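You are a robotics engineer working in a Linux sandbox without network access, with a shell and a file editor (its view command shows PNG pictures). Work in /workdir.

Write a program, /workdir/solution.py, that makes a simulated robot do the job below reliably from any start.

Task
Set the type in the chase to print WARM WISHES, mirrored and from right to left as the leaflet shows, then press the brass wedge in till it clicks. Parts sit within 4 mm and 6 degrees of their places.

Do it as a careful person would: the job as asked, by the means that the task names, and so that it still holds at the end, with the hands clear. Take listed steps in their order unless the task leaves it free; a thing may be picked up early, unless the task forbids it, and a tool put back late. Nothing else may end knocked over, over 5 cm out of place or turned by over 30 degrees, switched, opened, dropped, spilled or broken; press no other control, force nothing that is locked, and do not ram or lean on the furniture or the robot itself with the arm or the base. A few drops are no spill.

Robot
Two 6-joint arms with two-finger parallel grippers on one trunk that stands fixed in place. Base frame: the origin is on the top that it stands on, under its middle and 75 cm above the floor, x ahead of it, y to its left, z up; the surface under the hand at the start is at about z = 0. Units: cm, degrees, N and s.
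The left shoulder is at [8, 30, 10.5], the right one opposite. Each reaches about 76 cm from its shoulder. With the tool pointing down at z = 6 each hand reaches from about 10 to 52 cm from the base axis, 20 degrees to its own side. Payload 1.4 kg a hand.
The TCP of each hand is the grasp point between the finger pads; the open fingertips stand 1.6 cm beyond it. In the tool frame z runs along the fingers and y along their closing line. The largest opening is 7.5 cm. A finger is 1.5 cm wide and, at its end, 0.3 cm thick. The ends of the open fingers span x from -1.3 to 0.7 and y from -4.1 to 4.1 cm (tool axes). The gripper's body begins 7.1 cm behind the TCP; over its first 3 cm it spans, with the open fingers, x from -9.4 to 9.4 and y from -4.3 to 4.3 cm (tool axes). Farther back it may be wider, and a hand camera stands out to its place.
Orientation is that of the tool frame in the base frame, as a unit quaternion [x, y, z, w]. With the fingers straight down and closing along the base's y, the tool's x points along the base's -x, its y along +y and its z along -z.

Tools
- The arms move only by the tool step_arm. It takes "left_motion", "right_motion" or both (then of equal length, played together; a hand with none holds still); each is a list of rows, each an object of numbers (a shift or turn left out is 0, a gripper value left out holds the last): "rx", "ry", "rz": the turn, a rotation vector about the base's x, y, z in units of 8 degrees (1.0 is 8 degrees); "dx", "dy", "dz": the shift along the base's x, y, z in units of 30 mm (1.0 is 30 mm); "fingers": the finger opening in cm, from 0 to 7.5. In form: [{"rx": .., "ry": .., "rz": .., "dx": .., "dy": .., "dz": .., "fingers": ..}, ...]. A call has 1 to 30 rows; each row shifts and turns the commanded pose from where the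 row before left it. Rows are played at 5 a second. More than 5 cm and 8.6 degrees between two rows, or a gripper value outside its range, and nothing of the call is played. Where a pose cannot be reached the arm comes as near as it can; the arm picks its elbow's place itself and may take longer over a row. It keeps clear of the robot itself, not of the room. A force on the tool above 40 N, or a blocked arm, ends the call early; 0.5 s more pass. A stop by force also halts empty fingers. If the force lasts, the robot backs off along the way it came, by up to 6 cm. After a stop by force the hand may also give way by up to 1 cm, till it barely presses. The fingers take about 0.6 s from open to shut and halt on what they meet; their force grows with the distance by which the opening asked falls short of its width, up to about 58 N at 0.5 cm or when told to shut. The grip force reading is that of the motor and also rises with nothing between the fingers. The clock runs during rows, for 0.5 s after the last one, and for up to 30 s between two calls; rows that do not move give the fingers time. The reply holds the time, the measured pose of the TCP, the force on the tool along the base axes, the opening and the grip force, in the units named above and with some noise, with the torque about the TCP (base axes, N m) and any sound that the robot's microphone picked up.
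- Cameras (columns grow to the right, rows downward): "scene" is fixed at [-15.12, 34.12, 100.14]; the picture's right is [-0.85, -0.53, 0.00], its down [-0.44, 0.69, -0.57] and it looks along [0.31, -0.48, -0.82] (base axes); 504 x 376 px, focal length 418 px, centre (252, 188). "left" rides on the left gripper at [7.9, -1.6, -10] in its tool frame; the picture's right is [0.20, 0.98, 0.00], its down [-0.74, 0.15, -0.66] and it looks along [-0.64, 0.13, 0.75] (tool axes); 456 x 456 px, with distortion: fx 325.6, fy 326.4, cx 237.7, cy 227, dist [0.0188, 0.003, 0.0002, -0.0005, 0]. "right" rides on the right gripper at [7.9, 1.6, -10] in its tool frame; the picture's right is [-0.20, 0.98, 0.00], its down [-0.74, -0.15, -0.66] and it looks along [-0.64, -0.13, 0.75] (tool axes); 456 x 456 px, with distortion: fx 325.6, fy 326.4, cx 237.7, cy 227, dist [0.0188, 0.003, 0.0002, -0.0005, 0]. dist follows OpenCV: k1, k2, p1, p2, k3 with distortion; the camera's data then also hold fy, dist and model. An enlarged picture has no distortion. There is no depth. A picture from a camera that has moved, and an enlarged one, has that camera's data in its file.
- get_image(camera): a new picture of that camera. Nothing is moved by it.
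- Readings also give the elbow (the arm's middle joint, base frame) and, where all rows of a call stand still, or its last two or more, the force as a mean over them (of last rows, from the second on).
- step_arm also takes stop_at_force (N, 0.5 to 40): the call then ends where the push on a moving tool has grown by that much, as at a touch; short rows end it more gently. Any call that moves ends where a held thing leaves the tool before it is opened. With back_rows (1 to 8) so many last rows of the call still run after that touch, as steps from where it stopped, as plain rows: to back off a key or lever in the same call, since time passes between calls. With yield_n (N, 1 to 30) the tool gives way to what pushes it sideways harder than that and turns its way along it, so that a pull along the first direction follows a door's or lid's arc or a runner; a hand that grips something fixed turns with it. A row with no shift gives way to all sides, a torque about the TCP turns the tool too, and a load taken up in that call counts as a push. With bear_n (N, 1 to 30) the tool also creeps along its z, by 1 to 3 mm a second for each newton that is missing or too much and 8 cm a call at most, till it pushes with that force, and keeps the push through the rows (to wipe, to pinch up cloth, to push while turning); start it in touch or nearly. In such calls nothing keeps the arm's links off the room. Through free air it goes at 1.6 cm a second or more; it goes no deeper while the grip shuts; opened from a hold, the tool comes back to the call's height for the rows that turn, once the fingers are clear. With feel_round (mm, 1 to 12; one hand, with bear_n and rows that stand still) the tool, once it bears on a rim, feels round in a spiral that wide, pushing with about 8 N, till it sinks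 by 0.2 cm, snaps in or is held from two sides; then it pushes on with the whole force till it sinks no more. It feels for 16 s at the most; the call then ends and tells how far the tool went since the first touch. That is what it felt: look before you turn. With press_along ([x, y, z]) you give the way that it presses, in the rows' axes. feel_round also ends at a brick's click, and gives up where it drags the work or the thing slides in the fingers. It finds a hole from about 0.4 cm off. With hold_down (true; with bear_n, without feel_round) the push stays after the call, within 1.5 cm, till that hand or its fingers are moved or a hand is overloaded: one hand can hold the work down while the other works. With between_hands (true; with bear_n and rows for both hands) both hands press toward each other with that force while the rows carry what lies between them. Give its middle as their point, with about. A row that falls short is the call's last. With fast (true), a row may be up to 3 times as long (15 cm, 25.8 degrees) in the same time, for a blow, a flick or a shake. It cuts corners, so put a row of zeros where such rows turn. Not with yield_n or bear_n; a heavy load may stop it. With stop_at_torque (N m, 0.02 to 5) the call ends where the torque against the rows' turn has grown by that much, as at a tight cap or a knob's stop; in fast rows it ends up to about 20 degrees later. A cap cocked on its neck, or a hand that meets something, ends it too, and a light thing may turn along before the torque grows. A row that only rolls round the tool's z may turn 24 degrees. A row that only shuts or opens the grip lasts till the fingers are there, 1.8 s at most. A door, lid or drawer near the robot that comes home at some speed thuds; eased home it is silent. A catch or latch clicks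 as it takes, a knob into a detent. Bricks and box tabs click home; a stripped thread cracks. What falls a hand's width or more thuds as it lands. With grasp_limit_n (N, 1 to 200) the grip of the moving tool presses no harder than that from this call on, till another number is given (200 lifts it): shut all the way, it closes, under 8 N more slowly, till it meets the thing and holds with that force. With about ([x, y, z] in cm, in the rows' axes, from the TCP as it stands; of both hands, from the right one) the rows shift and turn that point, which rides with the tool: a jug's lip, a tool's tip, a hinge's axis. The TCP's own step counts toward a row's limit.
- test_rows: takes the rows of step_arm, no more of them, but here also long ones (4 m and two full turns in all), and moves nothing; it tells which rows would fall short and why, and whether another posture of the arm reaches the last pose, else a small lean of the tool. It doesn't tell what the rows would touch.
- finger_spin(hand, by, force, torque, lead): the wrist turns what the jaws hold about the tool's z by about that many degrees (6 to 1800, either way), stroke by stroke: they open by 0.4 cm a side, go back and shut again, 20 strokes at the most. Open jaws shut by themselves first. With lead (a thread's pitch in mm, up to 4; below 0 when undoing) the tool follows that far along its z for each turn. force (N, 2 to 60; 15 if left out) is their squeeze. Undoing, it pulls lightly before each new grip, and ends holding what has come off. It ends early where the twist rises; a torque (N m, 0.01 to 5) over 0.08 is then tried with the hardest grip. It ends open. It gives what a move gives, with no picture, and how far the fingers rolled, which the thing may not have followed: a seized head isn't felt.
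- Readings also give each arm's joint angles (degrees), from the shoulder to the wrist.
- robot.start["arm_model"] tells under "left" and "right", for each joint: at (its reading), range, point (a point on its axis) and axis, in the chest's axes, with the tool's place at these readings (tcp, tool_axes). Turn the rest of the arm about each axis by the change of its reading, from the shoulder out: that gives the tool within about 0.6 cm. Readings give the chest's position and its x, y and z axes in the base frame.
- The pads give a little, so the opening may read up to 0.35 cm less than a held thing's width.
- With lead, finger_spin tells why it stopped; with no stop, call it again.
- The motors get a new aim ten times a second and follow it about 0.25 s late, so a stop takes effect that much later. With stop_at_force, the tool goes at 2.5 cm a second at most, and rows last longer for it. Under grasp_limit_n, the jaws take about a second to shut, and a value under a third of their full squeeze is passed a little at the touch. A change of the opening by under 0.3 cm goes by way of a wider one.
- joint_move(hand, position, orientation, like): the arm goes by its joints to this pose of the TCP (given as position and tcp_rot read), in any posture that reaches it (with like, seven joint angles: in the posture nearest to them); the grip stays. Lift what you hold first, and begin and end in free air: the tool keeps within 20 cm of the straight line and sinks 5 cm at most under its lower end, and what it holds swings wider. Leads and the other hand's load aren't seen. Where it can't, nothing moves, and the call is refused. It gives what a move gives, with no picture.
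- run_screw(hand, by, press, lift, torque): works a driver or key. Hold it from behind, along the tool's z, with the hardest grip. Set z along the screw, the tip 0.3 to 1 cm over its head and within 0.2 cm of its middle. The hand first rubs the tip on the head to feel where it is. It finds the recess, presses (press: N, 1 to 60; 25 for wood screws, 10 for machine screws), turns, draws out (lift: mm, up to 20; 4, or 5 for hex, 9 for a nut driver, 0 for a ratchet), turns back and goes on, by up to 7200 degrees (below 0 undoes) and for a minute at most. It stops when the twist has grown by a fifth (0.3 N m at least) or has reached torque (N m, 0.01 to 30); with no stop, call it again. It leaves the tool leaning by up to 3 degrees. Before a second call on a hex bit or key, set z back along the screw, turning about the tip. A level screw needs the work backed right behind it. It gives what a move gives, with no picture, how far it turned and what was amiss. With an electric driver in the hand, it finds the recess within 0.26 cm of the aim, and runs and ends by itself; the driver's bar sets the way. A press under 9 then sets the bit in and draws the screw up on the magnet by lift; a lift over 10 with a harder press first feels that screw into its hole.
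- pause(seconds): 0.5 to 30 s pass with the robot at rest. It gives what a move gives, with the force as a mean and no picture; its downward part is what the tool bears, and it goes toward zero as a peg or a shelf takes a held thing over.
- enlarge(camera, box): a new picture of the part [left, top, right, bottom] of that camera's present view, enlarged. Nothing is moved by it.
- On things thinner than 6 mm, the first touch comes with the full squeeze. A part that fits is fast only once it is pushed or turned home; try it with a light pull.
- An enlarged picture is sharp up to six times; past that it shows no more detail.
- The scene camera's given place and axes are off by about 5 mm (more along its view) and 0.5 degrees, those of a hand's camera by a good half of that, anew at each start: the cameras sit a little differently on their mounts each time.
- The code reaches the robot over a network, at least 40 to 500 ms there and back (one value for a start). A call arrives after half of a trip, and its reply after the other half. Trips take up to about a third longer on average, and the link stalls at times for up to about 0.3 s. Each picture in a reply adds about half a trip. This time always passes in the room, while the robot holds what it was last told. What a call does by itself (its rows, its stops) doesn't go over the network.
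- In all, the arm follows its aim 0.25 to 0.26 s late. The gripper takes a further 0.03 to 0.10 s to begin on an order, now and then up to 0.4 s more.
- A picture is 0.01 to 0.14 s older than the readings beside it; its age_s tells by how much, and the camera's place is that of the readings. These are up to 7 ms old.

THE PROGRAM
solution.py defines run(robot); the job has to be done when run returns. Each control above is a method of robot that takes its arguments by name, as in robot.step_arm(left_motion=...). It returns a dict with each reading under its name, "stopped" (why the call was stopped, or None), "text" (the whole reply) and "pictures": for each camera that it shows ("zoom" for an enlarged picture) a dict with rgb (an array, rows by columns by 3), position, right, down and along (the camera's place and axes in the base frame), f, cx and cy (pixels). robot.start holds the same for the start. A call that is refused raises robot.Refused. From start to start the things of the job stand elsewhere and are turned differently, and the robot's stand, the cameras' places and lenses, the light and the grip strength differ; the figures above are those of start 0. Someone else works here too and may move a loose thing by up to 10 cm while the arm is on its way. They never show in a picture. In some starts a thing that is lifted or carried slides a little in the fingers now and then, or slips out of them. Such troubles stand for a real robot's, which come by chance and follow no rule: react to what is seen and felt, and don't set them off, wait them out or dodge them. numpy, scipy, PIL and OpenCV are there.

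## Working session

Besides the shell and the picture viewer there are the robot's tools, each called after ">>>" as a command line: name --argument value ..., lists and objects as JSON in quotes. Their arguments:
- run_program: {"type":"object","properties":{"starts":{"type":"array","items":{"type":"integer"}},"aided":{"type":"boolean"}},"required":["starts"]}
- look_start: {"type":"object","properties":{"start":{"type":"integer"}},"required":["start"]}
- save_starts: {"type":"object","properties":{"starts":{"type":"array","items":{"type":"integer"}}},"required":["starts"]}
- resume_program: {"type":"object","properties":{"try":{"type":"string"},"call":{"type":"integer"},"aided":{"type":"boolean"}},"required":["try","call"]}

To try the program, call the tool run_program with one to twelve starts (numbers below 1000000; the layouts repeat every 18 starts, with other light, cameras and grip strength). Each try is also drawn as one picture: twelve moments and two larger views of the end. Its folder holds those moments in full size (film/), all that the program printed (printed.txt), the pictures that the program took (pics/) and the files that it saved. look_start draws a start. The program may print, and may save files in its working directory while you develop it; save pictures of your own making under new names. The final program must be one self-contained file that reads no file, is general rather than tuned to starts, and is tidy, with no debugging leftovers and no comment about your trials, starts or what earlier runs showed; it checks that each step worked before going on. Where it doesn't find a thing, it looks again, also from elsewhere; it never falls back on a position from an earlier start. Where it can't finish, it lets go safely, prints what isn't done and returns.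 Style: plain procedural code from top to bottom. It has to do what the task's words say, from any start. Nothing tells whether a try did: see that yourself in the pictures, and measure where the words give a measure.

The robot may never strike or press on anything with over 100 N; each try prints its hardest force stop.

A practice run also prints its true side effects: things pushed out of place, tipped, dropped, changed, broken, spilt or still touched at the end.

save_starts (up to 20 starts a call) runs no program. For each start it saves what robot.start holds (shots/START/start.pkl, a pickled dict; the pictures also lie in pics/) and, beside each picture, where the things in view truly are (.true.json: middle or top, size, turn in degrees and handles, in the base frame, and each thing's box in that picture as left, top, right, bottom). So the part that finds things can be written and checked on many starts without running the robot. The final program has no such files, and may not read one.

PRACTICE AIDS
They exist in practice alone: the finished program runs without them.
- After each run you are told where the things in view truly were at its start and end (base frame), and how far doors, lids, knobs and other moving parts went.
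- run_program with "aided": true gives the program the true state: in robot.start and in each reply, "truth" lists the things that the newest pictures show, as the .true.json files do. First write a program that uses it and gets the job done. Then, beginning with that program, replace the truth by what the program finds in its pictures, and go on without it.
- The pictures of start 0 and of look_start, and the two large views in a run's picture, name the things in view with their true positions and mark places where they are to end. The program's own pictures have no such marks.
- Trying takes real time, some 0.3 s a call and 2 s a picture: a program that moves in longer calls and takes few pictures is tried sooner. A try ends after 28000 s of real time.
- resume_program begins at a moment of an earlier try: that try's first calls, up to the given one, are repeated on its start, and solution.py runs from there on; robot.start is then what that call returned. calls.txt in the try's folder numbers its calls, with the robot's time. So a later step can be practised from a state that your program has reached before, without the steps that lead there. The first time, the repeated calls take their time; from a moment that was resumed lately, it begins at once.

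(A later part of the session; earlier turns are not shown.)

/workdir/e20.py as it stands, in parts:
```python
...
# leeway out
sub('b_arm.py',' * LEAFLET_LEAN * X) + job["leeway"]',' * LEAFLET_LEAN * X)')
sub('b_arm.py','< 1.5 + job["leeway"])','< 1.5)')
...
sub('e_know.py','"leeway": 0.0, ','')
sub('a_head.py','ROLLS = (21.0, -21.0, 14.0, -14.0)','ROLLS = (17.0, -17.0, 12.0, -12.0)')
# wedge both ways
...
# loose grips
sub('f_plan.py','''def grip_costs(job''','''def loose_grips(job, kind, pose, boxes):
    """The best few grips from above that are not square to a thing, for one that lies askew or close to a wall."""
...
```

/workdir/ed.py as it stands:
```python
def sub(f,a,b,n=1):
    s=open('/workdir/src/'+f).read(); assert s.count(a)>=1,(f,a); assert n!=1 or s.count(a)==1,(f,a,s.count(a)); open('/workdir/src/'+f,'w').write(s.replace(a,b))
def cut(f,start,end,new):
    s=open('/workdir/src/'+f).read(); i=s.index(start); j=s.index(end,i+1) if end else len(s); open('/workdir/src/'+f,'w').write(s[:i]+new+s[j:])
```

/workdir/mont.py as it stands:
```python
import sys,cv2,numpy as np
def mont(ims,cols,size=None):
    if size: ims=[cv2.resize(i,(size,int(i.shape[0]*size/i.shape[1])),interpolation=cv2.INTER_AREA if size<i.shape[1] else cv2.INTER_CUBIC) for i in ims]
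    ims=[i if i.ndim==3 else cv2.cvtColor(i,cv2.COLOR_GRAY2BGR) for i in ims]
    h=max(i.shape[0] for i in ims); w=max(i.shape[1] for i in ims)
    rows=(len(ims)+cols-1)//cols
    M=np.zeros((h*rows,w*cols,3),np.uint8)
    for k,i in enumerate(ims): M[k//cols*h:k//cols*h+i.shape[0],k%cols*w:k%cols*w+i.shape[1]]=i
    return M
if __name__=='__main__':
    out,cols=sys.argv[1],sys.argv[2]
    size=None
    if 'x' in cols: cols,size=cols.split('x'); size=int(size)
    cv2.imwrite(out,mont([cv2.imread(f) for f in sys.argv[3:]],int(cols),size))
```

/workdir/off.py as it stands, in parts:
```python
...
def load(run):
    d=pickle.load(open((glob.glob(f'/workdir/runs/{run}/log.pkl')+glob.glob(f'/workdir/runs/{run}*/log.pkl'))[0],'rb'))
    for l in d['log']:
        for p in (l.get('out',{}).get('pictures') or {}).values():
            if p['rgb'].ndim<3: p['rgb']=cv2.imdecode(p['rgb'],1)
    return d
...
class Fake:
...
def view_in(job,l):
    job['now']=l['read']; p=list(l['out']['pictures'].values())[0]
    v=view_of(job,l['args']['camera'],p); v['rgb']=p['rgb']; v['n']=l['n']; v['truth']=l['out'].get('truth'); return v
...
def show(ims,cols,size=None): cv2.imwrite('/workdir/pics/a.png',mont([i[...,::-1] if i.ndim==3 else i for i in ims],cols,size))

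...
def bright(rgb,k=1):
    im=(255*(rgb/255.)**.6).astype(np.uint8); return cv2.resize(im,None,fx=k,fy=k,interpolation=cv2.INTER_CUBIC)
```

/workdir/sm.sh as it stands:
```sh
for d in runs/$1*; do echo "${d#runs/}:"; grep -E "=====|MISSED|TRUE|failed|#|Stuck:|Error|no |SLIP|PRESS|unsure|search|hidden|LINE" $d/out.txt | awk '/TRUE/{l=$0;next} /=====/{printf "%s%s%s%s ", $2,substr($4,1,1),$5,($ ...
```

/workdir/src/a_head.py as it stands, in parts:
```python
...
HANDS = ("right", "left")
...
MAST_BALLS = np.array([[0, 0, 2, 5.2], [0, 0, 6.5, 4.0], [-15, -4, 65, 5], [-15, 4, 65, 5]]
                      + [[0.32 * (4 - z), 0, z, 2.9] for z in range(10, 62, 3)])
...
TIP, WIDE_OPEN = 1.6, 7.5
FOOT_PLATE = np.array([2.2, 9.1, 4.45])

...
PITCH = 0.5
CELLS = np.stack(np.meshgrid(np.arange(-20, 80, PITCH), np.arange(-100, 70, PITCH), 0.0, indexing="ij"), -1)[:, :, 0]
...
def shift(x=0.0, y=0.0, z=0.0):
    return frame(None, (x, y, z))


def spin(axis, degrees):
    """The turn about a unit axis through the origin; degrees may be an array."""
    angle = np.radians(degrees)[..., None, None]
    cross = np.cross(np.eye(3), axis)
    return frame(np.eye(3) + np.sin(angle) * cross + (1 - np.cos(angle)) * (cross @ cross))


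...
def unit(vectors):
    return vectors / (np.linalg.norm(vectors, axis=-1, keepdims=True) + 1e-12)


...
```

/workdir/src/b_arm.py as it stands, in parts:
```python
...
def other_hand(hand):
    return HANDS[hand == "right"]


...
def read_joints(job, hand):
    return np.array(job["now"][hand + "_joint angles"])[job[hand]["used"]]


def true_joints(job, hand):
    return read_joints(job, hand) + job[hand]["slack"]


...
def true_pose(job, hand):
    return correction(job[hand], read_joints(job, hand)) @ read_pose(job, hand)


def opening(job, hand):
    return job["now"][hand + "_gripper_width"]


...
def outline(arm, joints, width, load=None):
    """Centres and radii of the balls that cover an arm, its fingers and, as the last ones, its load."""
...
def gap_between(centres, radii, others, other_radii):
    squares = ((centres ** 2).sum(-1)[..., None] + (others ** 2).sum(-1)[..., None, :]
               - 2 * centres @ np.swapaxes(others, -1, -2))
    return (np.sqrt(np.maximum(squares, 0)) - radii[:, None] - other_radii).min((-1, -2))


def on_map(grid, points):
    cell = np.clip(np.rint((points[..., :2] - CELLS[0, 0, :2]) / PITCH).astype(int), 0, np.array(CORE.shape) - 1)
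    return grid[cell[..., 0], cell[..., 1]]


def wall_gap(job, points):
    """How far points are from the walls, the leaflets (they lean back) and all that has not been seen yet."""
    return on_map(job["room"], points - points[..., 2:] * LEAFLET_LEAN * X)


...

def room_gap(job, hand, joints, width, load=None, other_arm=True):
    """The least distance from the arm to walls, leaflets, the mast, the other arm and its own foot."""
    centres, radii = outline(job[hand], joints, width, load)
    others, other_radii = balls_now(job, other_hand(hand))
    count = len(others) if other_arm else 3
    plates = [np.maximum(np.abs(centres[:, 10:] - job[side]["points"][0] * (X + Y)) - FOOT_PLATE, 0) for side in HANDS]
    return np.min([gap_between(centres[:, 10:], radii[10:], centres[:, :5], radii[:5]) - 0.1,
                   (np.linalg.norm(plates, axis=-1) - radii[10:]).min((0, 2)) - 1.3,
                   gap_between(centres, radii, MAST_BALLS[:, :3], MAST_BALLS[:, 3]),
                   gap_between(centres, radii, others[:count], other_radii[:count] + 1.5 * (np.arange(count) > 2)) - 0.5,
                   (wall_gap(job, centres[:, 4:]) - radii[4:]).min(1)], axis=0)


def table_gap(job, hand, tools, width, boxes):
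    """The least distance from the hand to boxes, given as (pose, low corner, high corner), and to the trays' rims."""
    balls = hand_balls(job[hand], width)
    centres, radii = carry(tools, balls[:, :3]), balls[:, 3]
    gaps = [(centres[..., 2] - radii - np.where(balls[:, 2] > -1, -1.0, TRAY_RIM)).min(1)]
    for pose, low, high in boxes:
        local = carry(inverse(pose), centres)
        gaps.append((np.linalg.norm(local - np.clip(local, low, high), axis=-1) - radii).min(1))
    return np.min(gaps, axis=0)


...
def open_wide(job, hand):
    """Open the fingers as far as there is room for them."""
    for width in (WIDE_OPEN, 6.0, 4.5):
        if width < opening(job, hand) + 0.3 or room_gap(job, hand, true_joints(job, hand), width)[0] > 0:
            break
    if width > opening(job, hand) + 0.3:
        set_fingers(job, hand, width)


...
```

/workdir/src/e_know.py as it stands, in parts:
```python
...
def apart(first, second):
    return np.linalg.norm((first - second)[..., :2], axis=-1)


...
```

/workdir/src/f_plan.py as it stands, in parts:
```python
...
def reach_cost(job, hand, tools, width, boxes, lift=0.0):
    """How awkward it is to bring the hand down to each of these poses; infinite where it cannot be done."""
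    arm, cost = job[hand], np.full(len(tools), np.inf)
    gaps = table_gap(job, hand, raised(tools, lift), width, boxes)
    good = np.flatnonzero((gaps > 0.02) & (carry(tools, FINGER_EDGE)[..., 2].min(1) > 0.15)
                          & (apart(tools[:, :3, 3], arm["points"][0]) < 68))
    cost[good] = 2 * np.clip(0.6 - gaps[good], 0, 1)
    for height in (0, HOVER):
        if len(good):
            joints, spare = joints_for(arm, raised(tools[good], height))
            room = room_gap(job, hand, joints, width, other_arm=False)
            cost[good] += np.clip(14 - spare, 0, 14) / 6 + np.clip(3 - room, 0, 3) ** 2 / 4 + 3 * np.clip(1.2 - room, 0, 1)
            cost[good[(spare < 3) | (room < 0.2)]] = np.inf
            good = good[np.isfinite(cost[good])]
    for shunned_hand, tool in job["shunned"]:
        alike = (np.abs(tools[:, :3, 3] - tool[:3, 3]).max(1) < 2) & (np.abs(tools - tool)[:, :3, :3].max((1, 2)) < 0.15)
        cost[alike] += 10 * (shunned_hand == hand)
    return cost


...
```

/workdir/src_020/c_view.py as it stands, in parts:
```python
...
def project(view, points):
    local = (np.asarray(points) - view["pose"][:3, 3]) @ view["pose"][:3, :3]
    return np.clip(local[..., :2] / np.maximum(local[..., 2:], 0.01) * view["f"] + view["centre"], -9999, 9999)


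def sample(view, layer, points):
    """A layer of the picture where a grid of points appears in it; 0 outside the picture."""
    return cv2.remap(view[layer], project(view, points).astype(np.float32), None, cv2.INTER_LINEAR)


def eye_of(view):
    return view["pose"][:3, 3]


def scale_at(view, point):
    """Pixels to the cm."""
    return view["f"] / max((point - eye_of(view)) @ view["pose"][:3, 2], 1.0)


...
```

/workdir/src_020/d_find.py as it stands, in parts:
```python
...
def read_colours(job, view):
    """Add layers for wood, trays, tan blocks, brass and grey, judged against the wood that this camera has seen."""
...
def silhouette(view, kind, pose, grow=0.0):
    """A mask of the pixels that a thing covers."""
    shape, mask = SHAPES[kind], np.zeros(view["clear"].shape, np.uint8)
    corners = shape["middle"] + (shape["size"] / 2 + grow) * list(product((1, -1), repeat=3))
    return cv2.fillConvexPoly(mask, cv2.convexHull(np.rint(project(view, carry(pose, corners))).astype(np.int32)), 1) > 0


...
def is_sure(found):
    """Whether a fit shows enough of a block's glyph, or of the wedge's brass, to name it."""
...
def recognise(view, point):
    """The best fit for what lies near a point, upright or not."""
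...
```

>>> run_program --starts '[5,14,40,48,36,51,53,57]' --aided true

```text
start 5: the program ran to its end; ended at 1776 s after 1160 calls; force stops 0; side effects: none; picture: runs/026_start5/film.png
truly, at the start (base frame, cm): type chase middle [17.5, -18.7, 0.9], turned 89.0 degrees; letter w block middle [22.7, 20.3, 1.2], turned -65.0 degrees; letter a block middle [39.0, -34.8, 1.2], turned 10.0 degrees; letter r block middle [32.8, -1.8, 1.6], turned -53.0 degrees; letter m block middle [29.1, -24.7, 1.2], turned -79.0 degrees; snowflake block middle [31.7, -10.3, 1.2], turned -28.0 degrees; letter i block middle [26.2, -18.0, 1.2], turned 49.0 degrees; letter s block middle [30.7, -18.0, 1.2], turned 124.0 degrees; letter h block middle [3.5, -48.2, 1.2], turned 67.0 degrees; letter e block middle [10.7, -2.8, 1.2], turned -159.0 degrees; letter s block middle [28.5, -30.1, 1.2], turned -155.0 degrees; brass wedge middle [25.4, -8.9, 1.6], turned -77.0 degrees; round album tag middle [39.5, 29.0, 1.8], turned -86.0 degrees; type leaflet middle [52.8, -23.7, 13.3], turned -88.0 degrees; printed proof card middle [35.5, -23.0, 0.1], turned -93.0 degrees; snowflake stud middle [27.8, 34.5, 0.4], turned -90.0 degrees
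truly, at the end (base frame, cm): type chase middle [17.5, -18.7, 0.9], turned 89.0 degrees; letter w block middle [17.7, -8.9, 2.0], turned 89.0 degrees; letter a block middle [17.7, -11.2, 2.0], turned 89.0 degrees; letter r block middle [17.6, -13.0, 2.0], turned 89.0 degrees; letter m block middle [17.6, -15.0, 2.0], turned 89.0 degrees; snowflake block middle [17.6, -17.3, 2.0], turned -91.0 degrees; letter w block middle [17.5, -19.6, 2.0], turned 89.0 degrees; letter i block middle [17.5, -21.4, 2.0], turned 89.0 degrees; letter s block middle [17.5, -22.6, 2.0], turned 89.0 degrees; letter h block middle [17.4, -24.3, 2.0], turned 89.0 degrees; letter e block middle [17.4, -25.9, 2.0], turned 90.0 degrees; letter s block middle [17.4, -27.3, 2.0], turned 90.0 degrees; brass wedge middle [17.3, -29.1, 2.4], turned 89.0 degrees; snowflake stud middle [27.8, 34.5, 0.4], turned -90.0 degrees; teal album cover middle [39.5, 44.5, 2.3], turned -91.0 degrees; letter n block middle [19.0, 5.7, 1.6], turned -93.0 degrees
The line is set and the wedge has clicked home.
1557

start 14: the program ran to its end; ended at 1608 s after 974 calls; force stops 0; side effects: none; picture: runs/026_start14/film.png
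truly, at the start (base frame, cm): type chase middle [21.5, 2.3, 0.9], turned 168.0 degrees; letter w block middle [19.3, 25.0, 1.2], turned -131.0 degrees; letter a block middle [27.2, -43.7, 1.2], turned 129.0 degrees; letter r block middle [39.8, 34.0, 1.2], turned 140.0 degrees; letter w block middle [42.8, 4.0, 1.2], turned 79.0 degrees; letter i block middle [14.3, 16.9, 1.2], turned -9.0 degrees; letter s block middle [14.2, -19.6, 1.2], turned -18.0 degrees; letter h block middle [11.2, -14.1, 1.2], turned 172.0 degrees; letter e block middle [42.9, -4.2, 1.4], turned 58.0 degrees; letter s block middle [44.8, -30.1, 1.2], turned -42.0 degrees; brass wedge middle [42.3, 8.9, 1.6], turned 82.0 degrees; letter o block middle [37.2, 20.5, 1.6], turned -96.0 degrees; letter t block middle [29.5, -28.5, 1.6], turned -88.0 degrees; red type tray middle [29.5, -28.5, 0.4], turned -90.0 degrees; green type tray middle [31.2, 20.5, 0.4], turned -90.0 degrees; round album tag middle [44.5, 44.0, 1.8], turned -86.0 degrees
truly, at the end (base frame, cm): type chase middle [21.5, 2.3, 0.9], turned 168.0 degrees; letter w block middle [22.4, 2.1, 2.0], turned 168.0 degrees; letter a block middle [14.1, 3.8, 2.0], turned 168.0 degrees; letter r block middle [15.9, 3.4, 2.0], turned 168.0 degrees; letter m block middle [17.9, 3.0, 2.0], turned 168.0 degrees; snowflake block middle [20.1, 2.6, 2.0], turned 168.0 degrees; letter w block middle [11.9, 4.3, 2.0], turned 168.0 degrees; letter i block middle [24.1, 1.7, 2.0], turned -12.0 degrees; letter h block middle [26.9, 1.1, 2.0], turned 168.0 degrees; letter s block middle [25.3, 1.5, 2.0], turned 168.0 degrees; brass wedge middle [31.6, 0.1, 2.4], turned 167.0 degrees; letter t block middle [29.5, -28.5, 1.6], turned -88.0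 degrees; red type tray middle [29.5, -28.5, 0.4], turned -90.0 degrees; green type tray middle [31.2, 20.5, 0.4], turned -90.0 degrees; letter o block middle [37.2, 20.5, 1.6], turned -96.0 degrees; printed proof card middle [40.5, -8.0, 0.1], turned -93.0 degrees
Not seen in place: W
1361

start 40: the program ran to its end; ended at 970 s after 742 calls; force stops 0; side effects: none; picture: runs/026_start40/film.png
truly, at the start (base frame, cm): type chase middle [23.0, -3.0, 0.9], turned -85.0 degrees; letter w block middle [43.5, -4.4, 1.4], turned 64.0 degrees; letter a block middle [43.2, -32.9, 1.2], turned -175.0 degrees; letter r block middle [47.2, 23.8, 1.2], turned 73.0 degrees; letter m block middle [16.4, -36.4, 1.2], turned -144.0 degrees; snowflake block middle [35.6, 36.9, 1.2], turned 167.0 degrees; letter w block middle [35.5, -32.6, 1.6], turned -111.0 degrees; letter i block middle [15.7, 15.6, 1.2], turned 66.0 degrees; letter s block middle [35.8, -9.9, 1.2], turned 122.0 degrees; letter h block middle [36.1, 2.2, 1.2], turned -92.0 degrees; letter e block middle [44.0, 31.7, 1.2], turned 111.0 degrees; letter s block middle [13.1, -29.5, 1.2], turned 16.0 degrees; brass wedge middle [40.3, 8.5, 1.6], turned -76.0 degrees; letter o block middle [35.5, 21.5, 1.6], turned -96.0 degrees; letter t block middle [28.5, -28.2, 1.6], turned -95.0 degrees; red type tray middle [28.5, -28.2, 0.4], turned -97.0 degrees
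truly, at the end (base frame, cm): type chase middle [23.0, -3.0, 0.9], turned -85.0 degrees; letter w block middle [22.9, -2.2, 2.0], turned -85.0 degrees; letter a block middle [23.6, -10.6, 2.0], turned -85.0 degrees; letter r block middle [23.5, -8.7, 2.0], turned -85.0 degrees; letter m block middle [23.3, -6.7, 2.0], turned -85.0 degrees; snowflake block middle [23.1, -4.5, 2.0], turned 95.0 degrees; letter w block middle [23.9, -12.8, 2.0], turned -85.0 degrees; letter i block middle [22.7, -0.4, 2.0], turned 95.0 degrees; letter s block middle [22.1, 5.7, 2.0], turned -84.0 degrees; letter h block middle [22.5, 2.5, 2.0], turned -85.0 degrees; letter e block middle [22.3, 4.1, 2.0], turned -85.0 degrees; letter s block middle [22.6, 0.8, 2.0], turned -85.0 degrees; brass wedge middle [22.0, 7.3, 2.4], turned -85.0 degrees; letter n block middle [23.5, 21.5, 1.6], turned -94.0 degrees; printed proof card middle [42.3, -8.4, 0.1], turned -89.0 degrees; green type tray middle [29.5, 21.5, 0.4], turned -90.0 degrees
The line is set and the wedge has clicked home.
915

start 48: the program ran to its end; ended at 869 s after 678 calls; force stops 0; side effects: none; picture: runs/026_start48/film.png
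truly, at the start (base frame, cm): type chase middle [29.6, -2.9, 0.9], turned -86.0 degrees; letter w block middle [3.9, 8.7, 1.2], turned 117.0 degrees; letter a block middle [11.9, -10.2, 1.2], turned -140.0 degrees; letter r block middle [18.4, -3.7, 1.2], turned 98.0 degrees; letter m block middle [40.9, -8.5, 1.4], turned 21.0 degrees; snowflake block middle [20.3, 6.6, 1.2], turned 55.0 degrees; letter w block middle [18.0, -9.4, 1.2], turned -76.0 degrees; letter i block middle [43.5, 24.4, 1.2], turned 91.0 degrees; letter s block middle [13.6, -16.2, 1.2], turned -4.0 degrees; letter h block middle [13.8, 5.8, 1.2], turned -21.0 degrees; letter e block middle [42.1, 35.0, 1.2], turned 33.0 degrees; letter s block middle [43.7, -24.7, 1.2], turned -1.0 degrees; brass wedge middle [37.6, 3.2, 1.6], turned -91.0 degrees; letter o block middle [35.5, 21.5, 1.6], turned -96.0 degrees; letter t block middle [29.5, -28.5, 1.6], turned -88.0 degrees; red type tray middle [29.5, -28.5, 0.4], turned -90.0 degrees
truly, at the end (base frame, cm): type chase middle [29.6, -2.9, 0.9], turned -86.0 degrees; letter w block middle [30.2, -12.7, 2.0], turned -86.0 degrees; letter a block middle [30.1, -10.4, 2.0], turned -86.0 degrees; letter r block middle [30.0, -8.6, 2.0], turned -86.0 degrees; letter m block middle [29.8, -6.6, 2.0], turned -86.0 degrees; snowflake block middle [29.7, -4.3, 2.0], turned 94.0 degrees; letter w block middle [29.5, -2.0, 2.0], turned -86.0 degrees; letter i block middle [29.4, -0.2, 2.0], turned -86.0 degrees; letter s block middle [29.3, 1.0, 2.0], turned -86.0 degrees; letter h block middle [29.2, 2.6, 2.0], turned -86.0 degrees; letter e block middle [29.1, 4.2, 2.0], turned -86.0 degrees; letter s block middle [29.0, 5.8, 2.0], turned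 -86.0 degrees; brass wedge middle [28.9, 7.4, 2.4], turned -86.0 degrees; round album tag middle [44.5, 44.0, 1.8], turned -86.0 degrees; paper leaf spray middle [31.0, 42.5, 1.1], turned -90.0 degrees; leaf rest middle [31.0, 42.5, 0.4], turned -90.0 degrees
The line is set and the wedge has clicked home.
824

start 36: the program ran to its end; ended at 818 s after 688 calls; force stops 0; side effects: none; picture: runs/026_start36/film.png
truly, at the start (base frame, cm): type chase middle [26.5, -24.7, 0.9], turned -90.0 degrees; letter w block middle [27.0, 6.3, 1.6], turned -135.0 degrees; letter a block middle [10.8, -54.7, 1.2], turned 125.0 degrees; letter r block middle [53.7, 7.8, 1.2], turned -31.0 degrees; letter m block middle [46.8, -57.0, 1.2], turned -127.0 degrees; snowflake block middle [11.0, -11.4, 1.2], turned -83.0 degrees; letter w block middle [5.4, -48.6, 1.2], turned -167.0 degrees; letter i block middle [33.7, -11.4, 1.2], turned -154.0 degrees; letter s block middle [36.1, -28.1, 1.4], turned 129.0 degrees; letter e block middle [11.4, 4.8, 1.2], turned 168.0 degrees; letter s block middle [42.0, -38.5, 1.2], turned -62.0 degrees; brass wedge middle [41.6, -10.9, 1.6], turned -18.0 degrees; round album tag middle [44.5, 24.0, 1.8], turned -86.0 degrees; snowflake stud middle [32.8, 29.5, 0.4], turned -90.0 degrees; printed proof card middle [38.4, -22.2, 0.1], turned -93.0 degrees; teal album cover middle [44.5, 39.5, 2.3], turned -91.0 degrees
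truly, at the end (base frame, cm): type chase middle [26.5, -24.7, 0.9], turned -90.0 degrees; letter w block middle [26.5, -34.5, 2.0], turned -90.0 degrees; letter a block middle [26.5, -32.3, 2.0], turned -90.0 degrees; letter r block middle [26.5, -30.4, 2.0], turned -90.0 degrees; letter m block middle [26.5, -28.4, 2.0], turned -90.0 degrees; snowflake block middle [26.5, -26.2, 2.0], turned 90.0 degrees; letter w block middle [26.5, -23.8, 2.0], turned -90.0 degrees; letter i block middle [26.5, -22.1, 2.0], turned -90.0 degrees; letter s block middle [26.5, -16.1, 2.0], turned -90.0 degrees; letter h block middle [26.5, -19.2, 2.0], turned -90.0 degrees; letter e block middle [26.5, -17.6, 2.0], turned -90.0 degrees; letter s block middle [26.5, -20.8, 2.0], turned -90.0 degrees; brass wedge middle [26.5, -14.4, 2.4], turned 90.0 degrees; printed proof card middle [38.4, -22.2, 0.1], turned -93.0 degrees; red type tray middle [29.5, -48.5, 0.4], turned -90.0 degrees; snowflake stud middle [32.8, 29.5, 0.4], turned -90.0 degrees
The line is set and the wedge has clicked home.
815

start 51: the program ran to its end; ended at 1011 s after 683 calls; force stops 0; side effects: none; picture: runs/026_start51/film.png
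truly, at the start (base frame, cm): type chase middle [27.9, -12.3, 0.9], turned -88.0 degrees; letter w block middle [36.2, -5.4, 1.2], turned -27.0 degrees; letter a block middle [18.2, -3.6, 1.2], turned -123.0 degrees; letter r block middle [43.2, 13.1, 1.2], turned -31.0 degrees; letter m block middle [40.3, -22.9, 1.4], turned 2.0 degrees; snowflake block middle [31.5, 15.8, 1.6], turned -134.0 degrees; letter w block middle [36.8, -35.7, 1.6], turned 155.0 degrees; letter i block middle [38.2, 23.5, 1.2], turned 105.0 degrees; letter s block middle [11.7, -41.3, 1.2], turned 103.0 degrees; letter h block middle [39.2, -30.0, 1.6], turned 156.0 degrees; letter e block middle [41.4, -5.8, 1.2], turned -34.0 degrees; letter s block middle [18.2, -41.4, 1.2], turned -145.0 degrees; brass wedge middle [45.3, -9.1, 0.7], turned -130.0 degrees; round album tag middle [44.5, 34.0, 1.8], turned -86.0 degrees; paper leaf spray middle [31.0, 32.5, 1.1], turned -90.0 degrees; leaf rest middle [31.0, 32.5, 0.4], turned -90.0 degrees
truly, at the end (base frame, cm): type chase middle [27.9, -12.3, 0.9], turned -88.0 degrees; letter w block middle [27.9, -11.4, 2.0], turned -89.0 degrees; letter a block middle [28.1, -19.8, 2.0], turned -88.0 degrees; letter r block middle [28.1, -18.0, 2.0], turned -88.0 degrees; letter m block middle [28.0, -16.0, 2.0], turned -88.0 degrees; snowflake block middle [27.9, -13.7, 2.0], turned 92.0 degrees; letter w block middle [28.1, -22.1, 2.0], turned -88.0 degrees; letter i block middle [27.8, -9.6, 2.0], turned 91.0 degrees; letter s block middle [27.6, -3.6, 2.0], turned -88.0 degrees; letter h block middle [27.7, -6.7, 2.0], turned -89.0 degrees; letter e block middle [27.7, -5.1, 2.0], turned -89.0 degrees; letter s block middle [27.8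, -8.4, 2.0], turned -89.0 degrees; brass wedge middle [27.6, -1.9, 2.4], turned 92.0 degrees; printed proof card middle [41.3, -17.1, 0.1], turned -113.0 degrees; red type tray middle [32.4, -36.6, 0.4], turned -86.0 degrees; paper leaf spray middle [31.0, 32.5, 1.1], turned -90.0 degrees
The line is set and the wedge has clicked home.
906

start 53: the program ran to its end; ended at 1026 s after 725 calls; force stops 0; side effects: none; picture: runs/026_start53/film.png
truly, at the start (base frame, cm): type chase middle [20.5, -1.5, 0.9], turned -44.0 degrees; letter w block middle [51.6, 26.8, 1.2], turned 138.0 degrees; letter a block middle [26.3, -25.5, 1.6], turned 108.0 degrees; letter r block middle [42.1, 7.1, 1.2], turned 17.0 degrees; letter m block middle [13.4, -21.9, 1.2], turned -103.0 degrees; snowflake block middle [47.0, 18.8, 1.2], turned -58.0 degrees; letter w block middle [22.9, -18.1, 1.2], turned -103.0 degrees; letter i block middle [24.7, 38.7, 1.2], turned 90.0 degrees; letter s block middle [36.3, -34.8, 1.6], turned -94.0 degrees; letter h block middle [41.1, -16.9, 1.3], turned 125.0 degrees; letter e block middle [42.4, 13.8, 1.2], turned 71.0 degrees; letter s block middle [37.6, -12.2, 1.4], turned 102.0 degrees; brass wedge middle [36.5, 5.1, 1.6], turned 97.0 degrees; letter o block middle [35.5, 21.5, 1.6], turned -96.0 degrees; letter t block middle [30.8, -30.7, 1.6], turned -91.0 degrees; red type tray middle [30.8, -30.7, 0.4], turned -93.0 degrees
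truly, at the end (base frame, cm): type chase middle [20.5, -1.5, 0.9], turned -44.0 degrees; letter w block middle [19.9, -0.9, 2.0], turned -44.0 degrees; letter r block middle [24.6, -5.5, 2.0], turned -44.0 degrees; letter m block middle [23.2, -4.1, 2.0], turned -44.0 degrees; snowflake block middle [21.6, -2.5, 2.0], turned -44.0 degrees; letter i block middle [18.6, 0.3, 2.0], turned 136.0 degrees; letter s block middle [17.7, 1.2, 2.0], turned -44.0 degrees; letter h block middle [16.5, 2.3, 2.0], turned -44.0 degrees; letter e block middle [15.4, 3.5, 2.0], turned -44.0 degrees; letter s block middle [14.3, 4.6, 2.0], turned -44.0 degrees; brass wedge middle [13.1, 5.7, 2.4], turned 135.0 degrees; green type tray middle [29.5, 21.5, 0.4], turned -90.0 degrees; letter o block middle [35.5, 21.5, 1.6], turned -96.0 degrees; letter t block middle [30.8, -30.7, 1.6], turned -91.0 degrees; red type tray middle [30.8, -30.7, 0.4], turned -93.0 degrees; printed proof card middle [40.5, -9.3, 0.1], turned -88.0 degrees
Not seen in place: wedge
918

start 57: the program ran to its end; ended at 1390 s after 886 calls; force stops 0; side effects: none; picture: runs/026_start57/film.png
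truly, at the start (base frame, cm): type chase middle [28.9, -13.4, 0.9], turned -95.0 degrees; letter w block middle [26.6, 7.5, 1.6], turned -96.0 degrees; letter a block middle [39.5, -8.3, 1.2], turned -13.0 degrees; letter r block middle [45.7, 19.5, 1.2], turned 89.0 degrees; letter m block middle [16.6, -33.7, 1.2], turned -96.0 degrees; snowflake block middle [44.6, -2.7, 1.2], turned -64.0 degrees; letter w block middle [17.4, -4.5, 1.2], turned -123.0 degrees; letter i block middle [9.0, 7.0, 1.2], turned 88.0 degrees; letter s block middle [38.6, -36.7, 1.6], turned -102.0 degrees; letter h block middle [37.9, -44.6, 1.6], turned 57.0 degrees; letter e block middle [35.0, 6.3, 1.6], turned 30.0 degrees; brass wedge middle [40.0, -1.5, 1.6], turned -80.0 degrees; round album tag middle [44.5, 34.0, 1.8], turned -86.0 degrees; paper leaf spray middle [31.0, 32.5, 1.1], turned -90.0 degrees; leaf rest middle [31.0, 32.5, 0.4], turned -90.0 degrees; snowflake stud middle [32.8, 39.5, 0.4], turned -90.0 degrees
truly, at the end (base frame, cm): type chase middle [28.9, -13.5, 0.9], turned -94.0 degrees; letter w block middle [28.1, -23.3, 2.0], turned -94.0 degrees; letter a block middle [28.3, -21.1, 2.0], turned -94.0 degrees; letter r block middle [28.5, -19.2, 2.0], turned -94.0 degrees; letter m block middle [28.6, -17.2, 2.0], turned -94.0 degrees; snowflake block middle [28.7, -15.0, 2.0], turned -94.0 degrees; letter w block middle [29.0, -12.6, 2.0], turned -94.0 degrees; letter i block middle [29.1, -10.9, 2.0], turned 85.0 degrees; letter s block middle [29.6, -4.9, 2.0], turned -94.0 degrees; letter h block middle [29.3, -8.0, 2.0], turned -95.0 degrees; letter e block middle [29.4, -6.4, 2.0], turned -95.0 degrees; letter s block middle [29.2, -9.6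, 2.0], turned -95.0 degrees; brass wedge middle [29.7, -3.2, 2.4], turned -95.0 degrees; printed proof card middle [40.5, -18.0, 0.1], turned -93.0 degrees; snowflake stud middle [32.8, 39.5, 0.4], turned -90.0 degrees; paper leaf spray middle [31.0, 32.5, 1.1], turned -90.0 degrees
The line is set and the wedge has clicked home.
1189
```

```bash
cd /workdir && cp -r src src_026 && sh sm.sh 026 | cut -c1-560; ls -la runs/026*/log.pkl | awk '{print $5,$9}'
```

```text
026_start14:
Wl14 Ar43>put { # 79 step_arm stopped in row 8 (right hand): the force on the tool changed by as much as was asked; the comma} HOVER PICK { # 84 step_arm stopped in row 5 (right hand): the force on the tool changed by as much as was asked; the comma} Ar43>put HOVER PICK Ar43>put uAr0 Rl0 uuususssMr43>put Ml0 *l0 Wl0 Il-12>put Il0 Sr-12 PICK Sr-12>put bHOVER PICK Sr0 Hl0 Er-12>put El0 Sr-24>put bbHOVER PICK Sr-31>put bbHOVER PICK Sr-12>put bHOVER PICK Sr0>put bHOVER PICK bSl43>put ooHOVER PICK Sr-12>put bHOVER PICK sussssssssssssusssussssssssssssuuuuuuuus
TRUE chase [21.5, 2.3, 0.9] 168.0:  W(-0.9) A(7.6) R(5.7) M(3.7) *(1.4) W(9.8) I(-2.7,y-180) S(-8.7) H(-5.5) E(-7.2) S(-3.9) wedge(-10.3,2.4,y-1)
026_start36:
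Wr14 uuususususssAr26 Rl43 sMr26>put Mr0 *r0 Wr0 Ir0 Sr0 Hr-12 Er0 Sr0 wedger26 SNAP { PRESS 10 [-0.13 0.02 -0.5 -0.15 -0.04 -0. ] ['heard: snap']} 
TRUE chase [26.5, -24.7, 0.9] -90.0:  W(9.8) A(7.6) R(5.7) M(3.7) *(1.5,y-180) W(-0.9) I(-2.6) S(-8.6) H(-5.5) E(-7.1) S(-3.9) wedge(-10.3,2.4,y-180)
026_start40:
Wr-12 Ar14 Rl26>put Rr0 Mr0 s*l14 Wr-24>put Wr14 Ir14 HOVER PICK Ir26 MISS Sr-12>put Sr14 Hl14 uEl14 Sr14 wedgel14 SNAP { PRESS 10 [-0.01 -0.04 -0.48 -0.08 -0.24 0.01] ['heard: snap']} 
TRUE chase [23.0, -3.0, 0.9] -85.0:  W(-0.8) A(7.6) R(5.7) M(3.7) *(1.5,y-180) W(9.8) I(-2.6,y-180) S(-8.7,y1) H(-5.5) E(-7.1) S(-3.8) wedge(-10.3,2.4)
026_start48:
Wr0>put Wr0 Ar0 Rr0>put Rr0 Mr14>put Mr0 *r14 Wl14 Il0 Sl14 Hl0 PICK Hl0 El0 Sr0>put Sl0 wedgel14 SNAP { PRESS 10 [ 0.07 -0.02 -0.37 -0.23 -0.53 0.16] ['heard: snap']} 
TRUE chase [29.6, -2.9, 0.9] -86.0:  W(9.8) A(7.5) R(5.7) M(3.7) *(1.4,y-180) W(-0.9) I(-2.7) S(-3.9) H(-5.5) E(-7.1) S(-8.7) wedge(-10.3,2.4)
026_start5:
Wl0>put Wr0 SET Wr0 MISS Ar26>put uAr0 Rr0 Mr0 *r-12 uuusssssuWr43>put Wr0 bMISS bMISS Ir0 Sr0 Hr0>put Hr0 Er0 Sr14 wedger0>put PICK wedger-24 { # 771 step_arm stopped in row 14 (right hand): the held thing left the tool; the commanded pose is now the me} { SLIPPED [ 19.45 -12.36 0. ]} wedger-31>put wedger-12 { SLIPPED [29.12 -8.09 0. ]} { # 807 step_arm stopped in row 2 (right hand): the held thing left the tool; the commanded pose is now the mea} wedger0>put wedger-31>put wedger-12 SET swedger-12>put PICK wedger-24 MISS SNAP SET ssussssusssusssuuusssss
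TRUE chase [17.5, -18.7, 0.9] 89.0:  W(9.8) A(7.5) R(5.7) M(3.7) *(1.4,y-180) W(-0.9) I(-2.7) S(-3.9) H(-5.6) E(-7.2,y1) S(-8.6,y1) wedge(-10.4,2.4)
026_start51:
Wr14 Ar0 PICK Ar0 Rl26 Mr0>put Mr0 *l14 Wl14 Il14 Sr0 Hr14 Er0 Sr-12>put Sr0 wedger-12>put wedgel43>put wedger0 SNAP { PRESS 10 [-0.03 0.01 -0.62 0.34 -0.58 -0.12] ['heard: snap']} 
TRUE chase [27.9, -12.3, 0.9] -88.0:  W(-0.9,y-1) A(7.5) R(5.7) M(3.7) *(1.4,y-180) W(9.8) I(-2.7,y179) S(-8.7) H(-5.6,y-1) E(-7.2,y-1) S(-3.9,y-1) wedge(-10.4,2.4,y-180)
026_start53:
Wr0 Ar0 Rl14 Mr-24>put Mr0 *l14 usuWl14>put Wl0 Il0>put Il0 Sr0>put Sr0 Hr14 El0 Sr0 wedgel0 SNAP { PRESS 10 [-0.05 0.01 -0.58 -0.69 0.09 -0.21] ['heard: snap']} 
TRUE chase [20.5, -1.5, 0.9] -44.0:  W(-0.8) A(7.6) R(5.7) M(3.7) *(1.5) W(9.9) I(-2.6,y-180) S(-3.9) H(-5.5) E(-7.1) S(-8.7) wedge(-10.3,2.4,y179)
026_start57:
Wr14 Ar0>put Ar0 uuuuuuusssRl0>put Rr0 Mr-12 bbbbPICK Mr-24 *l26 Wr0 PICK Wr0 Ir0 Sr-31>put Sr0 uuuussssusssuuuusssssussssssssssssssssussssssHr14 El14 Sr0 wedgel14 SNAP { PRESS 10 [ 0.04 -0.05 -0.59 -1.36 -1.13 0.19] ['heard: snap']} 
TRUE chase [28.9, -13.5, 0.9] -94.0:  W(9.8) A(7.6) R(5.7) M(3.7) *(1.5) W(-0.9) I(-2.6,y179) S(-8.6) H(-5.5,y-1) E(-7.1,y-1) S(-3.9,y-1) wedge(-10.3,2.4,y-1)
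21726056 runs/026_start14/log.pkl
15673046 runs/026_start36/log.pkl
15466973 runs/026_start40/log.pkl
14692854 runs/026_start48/log.pkl
24471128 runs/026_start5/log.pkl
14793691 runs/026_start51/log.pkl
15639029 runs/026_start53/log.pkl
20898738 runs/026_start57/log.pkl
```

```bash
cd /workdir && awk '/===== E.*left/{f=1} f' runs/026_start14/out.txt | grep -vE "steer|follow|load sight|chase [0-9]|way round|rolls|led|final|seat|TRUE" | sed 's/out of reach, approached as far as the arm can://; s/step_arm None//' | tr -s ' ' | cut -c1-150 | awk '/search|unsure/{n++; if(n>6) next} {print}' | sed -n '5,62p'
```

```text
 closed 2.5 57.5
===== S 657 right -24 LOOSE cam -1.0 face 0 [ 13.69 -25.95 1.98] (array([26.5, -7. ]), 0) 940
 # 659 ["right hand row 9 (row 9: the arm would meet the robot's body; short by 0.3 cm and 1.0 degrees)"]
 # 660 ["right hand row 1 (row 1: the arm would meet the robot's body; short by 1.1 cm and 3.0 degrees)"]
===== S 662 right -31 LOOSE cam -1.0 face 0 [ 13.46 -25.48 1.12] (array([26.5, -7. ]), 0) 950
 # 664 ["right hand row 4 (row 4: the arm would meet the robot's body; short by 0.5 cm and 3.0 degrees)"]
 # 665 ["right hand row 1 (row 1: the arm would meet the robot's body; short by 0.6 cm and 4.0 degrees)"]
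===== S 669 right -12 LOOSE cam -1.0 face 0 [ 13.45 -25.75 1.76] (array([26.5, -7. ]), 0) 970
 # 674 ["right hand row 1 (row 1: the arm would meet the robot's body; short by 0.6 cm and 2.0 degrees)"]
===== S 677 right 0 LOOSE cam -1.0 face 0 [ 13.64 -25.51 1.11] (array([26.5, -7. ]), 0) 991
 # 680 ["right hand row 8 (row 8: the arm would meet the robot's body; short by 0.5 cm and 2.0 degrees)"]
 # 682 ["right hand row 6 (row 6: the arm would meet the robot's body; short by 0.3 cm and 3.0 degrees)"]
===== S 685 left 43 LOOSE cam -1.0 face 0 [ 13.54 -25.73 1.74] (array([26.5, -7. ]), 0) 1016
 # 687 ['left hand row 9 (row 9: the arm would meet the other arm; short by 0.5 cm and 1.0 degrees)']
 # 688 ['left hand row 1 (row 1: the arm would meet the other arm; short by 1.3 cm and 3.0 degrees)']
===== S 691 right -12 LOOSE cam -1.0 face 0 [ 13.52 -25.47 1.18] (array([26.5, -7. ]), 0) 1030
 # 693 ["right hand row 5 (row 5: the arm would meet the robot's body; short by 0.4 cm and 3.0 degrees)"]
 search [ 9.5 -17.5 0. ]
 examine unsure E [ 13.06 -24.49 1.19] 5.0802102459608 0
 search [ 23. -18.5 0. ]
 search [ 6. -39. 0.]
 search [ 3. -20.5 0. ]
 search [ 0.5 -40.5 0. ]
 examine S [ 14.11 -25.73 2.13] 7.1981283075690845 12.09091089199397
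===== S 841 right -12 LOOSE cam 1.0 face 0 [ 13.73 -25.57 1.16] (array([26.5, -7. ]), 0) 1441
 sight S sight 1.00 body 0.78 ink 0.88 like 0.86 score 8.91 tan 0.67 brass 0.00 [ 0.12 0.36 -0.04 -0.43 -1.2 0.69]
 sight S sight 1.00 body 0.78 ink 0.86 like 0.79 score 8.67 tan 0.64 brass 0.00 [ 0.02 0.05 0.02 -0.44 -0.09 -0.62]
 at [-0.01 -0.02 -0.12 0.16 0.02 -0.01]
 closed 1.41 57.8
 put [ 0.01 0.02 -0.08 0.02 -0.32 0.31] [1. 1. 2.]
===== S 861 right 14 cam 1.0 face 0 [26.59 -6.9 1. ] True 1473
 sight S sight 1.00 body 0.91 ink 0.75 like 0.87 score 10.21 tan 0.79 brass 0.00 [ 0.03 0.2 0.35 0.42 -0.54 -0.26]
 sight S sight 1.00 body 0.89 ink 0.62 like 0.87 score 8.62 tan 0.81 brass 0.00 [-0.04 0.07 -0.03 0.25 -0.4 -0.53]
 at [ 0.02 0.05 -0.02 0.04 0.03 0.04]
 closed 2.48 57.8
===== wedge 906 left 14 cam 1.0 face 0 [42.69 10.23 1.07] True 1518
 sight wedge sight 1.00 body 0.86 ink 0.00 like 0.00 score 7.80 tan 1.00 brass 1.00 [ 0.02 -0.74 0.16 -0.53 -0.89 0.29]
 sight wedge sight 1.00 body 0.88 ink 0.00 like 0.00 score 8.23 tan 1.00 brass 1.00 [-0.04 -0.09 0.11 -0.13 -0.2 0.25]
 at [ 0. -0.08 -0.06 -0.03 0.08 -0.22]
 closed 2.53 58.1
 press with left 60 0 1.3789500003536432
 # 964 ['heard: snap']
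 PRESS 10 [-0.03 -0.05 -0.37 -1.04 -0.49 -0.15] ['heard: snap']
```

```bash
cd /workdir && cat > t41.py <<'EOF'
from off import *
import re
def gaps(job,hand,j,w):
    c,r=outline(job[hand],j,w)
    own=np.sqrt(((c[0,10:,None]-c[0,None,:5])**2).sum(-1))-r[10:,None]-r[:5]; i=np.unravel_index(own.argmin(),own.shape)
    pl=np.linalg.norm(np.maximum(np.abs(c[0,10:]-job[hand]["points"][0]*(X+Y))-FOOT_PLATE,0),axis=-1)-r[10:]
    return 'own %.1f (%d,%d) plate %.1f(%d) mast %.1f'%(own.min(),i[0],i[1],pl.min(),pl.argmin(),gap_between(c,r,MAST_BALLS[:,:3],MAST_BALLS[:,3])[0])
for run in sys.argv[1:]:
    d=pickle.load(open(glob.glob(f'runs/{run}/log.pkl')[0],'rb')); job=d['job']; last=-9
    for l in d['log']:
        t=l['out']['text']
        if l['call']=='step_arm' and "robot's body" in t:
            if l['n']-last<3: last=l['n']; continue
            last=l['n']; hand='right' if 'right_motion' in l['args'] else 'left'; job['now']=l['read']; w=opening(job,hand)
            print(run[4:],l['n'],hand[0],'%.1f'%w,true_pose(job,hand)[:3,3].round(0),'READ',gaps(job,hand,read_joints(job,hand),w),'TRUE',gaps(job,hand,true_joints(job,hand),w)[:9])
    print(job['right']['slack'])
EOF
python t41.py 026_start14 026_start5 026_start57
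```

```text
start14 488 r 3.8 [ 15. -25.   9.] READ own 1.0 (30,1) plate 5.2(24) mast 21.2 TRUE own 2.0 (
start14 659 r 3.8 [ 15. -27.  10.] READ own 1.2 (24,1) plate 6.5(24) mast 21.2 TRUE own 2.2 (
start14 664 r 3.8 [ 15. -26.   9.] READ own 1.0 (26,1) plate 5.5(24) mast 21.2 TRUE own 2.1 (
start14 674 r 3.3 [ 15. -26.   9.] READ own 1.0 (13,1) plate 5.3(11) mast 19.3 TRUE own 2.0 (
start14 680 r 3.3 [ 15. -26.   9.] READ own 0.9 (17,1) plate 4.9(11) mast 20.2 TRUE own 1.9 (
start14 693 r 3.9 [ 14. -26.   8.] READ own 0.8 (30,1) plate 5.1(24) mast 21.2 TRUE own 1.7 (
[-0.41  0.16 -0.64 -1.77 -1.61  1.25]
start5 449 r 2.5 [ 18. -21.   6.] READ own 1.7 (9,1) plate 6.1(19) mast 13.2 TRUE own 1.8 (
start5 463 r 2.5 [ 18. -21.   5.] READ own 1.5 (9,1) plate 6.0(19) mast 12.9 TRUE own 1.6 (
[-1.13 -0.4   0.01 -0.9   0.55 -0.44]
start57 261 r 4.3 [ 17. -33.   7.] READ own 0.8 (34,1) plate 5.3(29) mast 16.8 TRUE own 1.2 (
[ 0.29  0.77 -0.73  0.35 -0.65  2.89]
```

```bash
cd /workdir && cat > e1.py <<'EOF'
from ed import *
cut('b_arm.py','def room_gap','def table_gap','''def room_gap(job, hand, joints, width, load=None, other_arm=True):
    """The least distance from the arm to walls and leaflets, and to the robot itself as its readings have it."""
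    arm, other = job[hand], other_hand(hand)
    (true, radii), (read, _) = (outline(arm, joints - slack, width, load) for slack in (0, arm["slack"]))
    others, other_radii = outline(job[other], read_joints(job, other), opening(job, other))
    count = len(other_radii) if other_arm else 3
    own = radii[10:] + 0.6 * (np.arange(10, len(radii)) == CAMERA_BALL)
    plates = [np.maximum(np.abs(read[:, 10:] - job[side]["points"][0] * (X + Y)) - FOOT_PLATE, 0) for side in HANDS]
    return np.min([gap_between(read[:, 10:], own, read[:, :5], radii[:5] + (0, 0.8, 0, 0, 0)) + 0.5,
                   (np.linalg.norm(plates, axis=-1) - radii[10:]).min((0, 2)) - 0.7,
                   gap_between(read, radii, MAST_BALLS[:, :3], MAST_BALLS[:, 3]) + 0.3,
                   gap_between(read, radii, others[0, :count], other_radii[:count] + 1.5 * (np.arange(count) > 2)) - 0.5,
                   (wall_gap(job, true[:, 4:]) - radii[4:]).min(1)], axis=0)


''')
sub('a_head.py','FOOT_PLATE = np.array([2.2, 9.1, 4.45])','FOOT_PLATE, CAMERA_BALL = np.array([2.2, 9.1, 4.45]), 19')
sub('f_plan.py','3 * np.clip(1.2 - room, 0, 1)','6 * np.clip(1.2 - room, 0, 1)')
sub('b_arm.py','room_gap(job, hand, true_joints(job, hand), width)[0] > 0:','room_gap(job, hand, true_joints(job, hand), width)[0] > 0.8:')
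EOF
python e1.py; cat > t42.py <<'EOF'
from off import *
import off
off.say=lambda *a:None
d=load(sys.argv[1]); job=d['job']; job['robot']=Fake(d['start']); P=np.array(eval(sys.argv[2])); ims=[]
for l in d['log']:
    if l['out'].get('pictures') and int(sys.argv[3])<=l['n']<=int(sys.argv[4]):
        v=view_in(job,l); px=project(v,P)
        if (px>5).all() and (px<np.array(v['clear'].shape[::-1])-5).all():
            read_colours(job,v); r=recognise(v,P)
            share=cv2.GaussianBlur(sample(v,"tan",CELLS+1.5*Z),(0,0),0.9/PITCH); near=apart(CELLS,P)<2.5
            print(l['n'],v['camera'],'scale %.0f'%scale_at(v,P),'slant %.0f'%np.degrees(np.arccos(unit(eye_of(v)-P)[2])),'clear',sample(v,'clear',P[None,None])[0,0],'tan %.2f'%share[near].max(),r and (r['kind'],is_sure(r),' '.join('%s %.2f'%(k,r[k]) for k in('body','ink','like','score','tan'))))
            s=int(6*scale_at(v,P)); ims.append(cv2.resize(cv2.getRectSubPix(bright(v['rgb']),(2*s,2*s),tuple(map(float,px))),(160,160)))
print('room',on_map(job['room'],P))
show(ims[:16],8)
EOF
grep -E "=====" runs/026_start57/out.txt | sed -n '14,16p' | cut -c1-90; python t42.py 026_start57 "[37.9,-44.6,1.6]" 0 700 | head -24
```

```text
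===== H 685 right 14  cam 1.0 face 0 [ 38.25 -44.46   1.33] True 1147
===== E 731 left 14  cam -1.0 face 0 [34.8   6.97  1.49] True 1201
===== S 778 right 0  cam 1.0 face 0 [ 38.82 -36.56   1.23] True 1257
3 scene scale 4 slant 47 clear 1.0 tan 0.00 ('H', np.False_, 'body 0.78 ink 0.76 like 0.62 score 8.67 tan 0.00')
5 scene scale 9 slant 47 clear 1.0 tan 0.12 ('H', np.True_, 'body 0.83 ink 0.90 like 0.84 score 11.05 tan 0.10')
7 scene scale 9 slant 47 clear 1.0 tan 0.08 ('H', np.True_, 'body 0.84 ink 0.89 like 0.84 score 11.15 tan 0.10')
8 scene scale 10 slant 47 clear 1.0 tan 0.16 ('H', np.True_, 'body 0.82 ink 0.89 like 0.86 score 10.71 tan 0.12')
168 scene scale 10 slant 47 clear 1.0 tan 0.18 ('H', np.True_, 'body 0.66 ink 0.68 like 0.68 score 4.88 tan 0.14')
170 right scale 9 slant 60 clear 1.0 tan 0.34 ('H', np.True_, 'body 0.84 ink 0.87 like 0.81 score 10.96 tan 0.24')
171 scene scale 11 slant 47 clear 1.0 tan 0.16 ('H', np.True_, 'body 0.81 ink 0.89 like 0.87 score 10.47 tan 0.17')
284 right scale 13 slant 54 clear 0.0 tan 0.00 None
330 left scale 8 slant 71 clear 0.0 tan 0.00 None
339 left scale 7 slant 78 clear 0.0 tan 0.04 ('wedge', False, 'body 0.75 ink 0.00 like 0.00 score 3.65 tan 0.00')
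352 left scale 8 slant 80 clear 0.0 tan 0.02 None
355 left scale 8 slant 79 clear 0.0 tan 0.01 None
359 left scale 8 slant 79 clear 0.0 tan 0.01 None
363 left scale 8 slant 80 clear 0.0 tan 0.01 None
369 left scale 7 slant 72 clear 1.0 tan 0.48 ('W', False, 'body 0.80 ink 0.00 like 0.00 score 5.59 tan 0.23')
468 right scale 12 slant 34 clear 0.0 tan 0.00 ('wedge', False, 'body 0.48 ink 0.00 like 0.00 score -0.10 tan 0.00')
565 right scale 10 slant 59 clear 0.0 tan 0.00 None
609 scene scale 11 slant 47 clear 1.0 tan 0.17 ('H', np.True_, 'body 0.81 ink 0.90 like 0.87 score 10.70 tan 0.22')
626 left scale 5 slant 72 clear 0.0 tan 0.00 None
646 left scale 8 slant 66 clear 1.0 tan 0.27 ('A', np.False_, 'body 0.69 ink 0.57 like 0.47 score 4.97 tan 0.32')
659 scene scale 10 slant 47 clear 0.0 tan 0.00 None
681 right scale 7 slant 61 clear 1.0 tan 0.44 ('H', np.True_, 'body 0.82 ink 0.88 like 0.74 score 10.67 tan 0.22')
684 right scale 30 slant 18 clear 1.0 tan 0.29 ('H', np.True_, 'body 0.82 ink 0.91 like 0.91 score 11.04 tan 0.52')
685 right scale 18 slant 18 clear 1.0 tan 0.26 ('H', np.True_, 'body 0.91 ink 0.92 like 0.88 score 12.91 tan 0.51')
```

```bash
cd /workdir && cat > t43.py <<'EOF'
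from off import *
d=load('026_start57'); job=d['job']; job['robot']=Fake(d['start']); P=np.array([37.9,-44.6,1.6]); ims=[]
for l in d['log']:
    if l['n'] in (7,171):
        v=view_in(job,l); read_colours(job,v); px=project(v,P); s=int(11*scale_at(v,P))
        c=lambda im: cv2.resize(cv2.getRectSubPix(im,(2*s,2*s),tuple(map(float,px))),(260,260))
        m=(np.dstack([v['tan'],v['wood']*.5,v['tray']])*255).astype(np.uint8)
        ims+=[c(bright(v['rgb'])),c(m)]
        ref=np.median(job['wood tones']['scene'],axis=0); t=cv2.GaussianBlur(v['tone'],(0,0),1.0)
        for k,p in (('H',shift(37.9,-44.6,.45)@spin(Z,57)),('S',shift(38.6,-36.7,.45)@spin(Z,-102))):
            ins=silhouette(v,k,p); print(l['n'],k,[np.percentile(t[ins][:,i]-([0,*ref][i]),[10,30,50,70,90]) for i in (1,2)])
        print('tray',np.median(t[v['tray']>0][:,1:]-ref,axis=0),ref)
show(ims,4)
EOF
python t43.py
```

```text
7 H [array([-0.15, -0.06, -0.02,  0.01,  0.04]), array([-0.37, -0.27, -0.05,  0.02,  0.04])]
7 S [array([-0.07, -0.03, -0.01,  0.03,  0.07]), array([-0.37, -0.22, -0.02,  0.03,  0.04])]
tray [-0.03 -0.37] [ 0.63 -0.05]
171 H [array([-0.18, -0.09, -0.05, -0.01,  0.05]), array([-0.36, -0.28, -0.04,  0.03,  0.04])]
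171 S [array([-0.12, -0.05, -0.03,  0.02,  0.07]), array([-0.37, -0.24, -0.02,  0.02,  0.05])]
tray [-0.04 -0.38] [ 0.63 -0.05]
```

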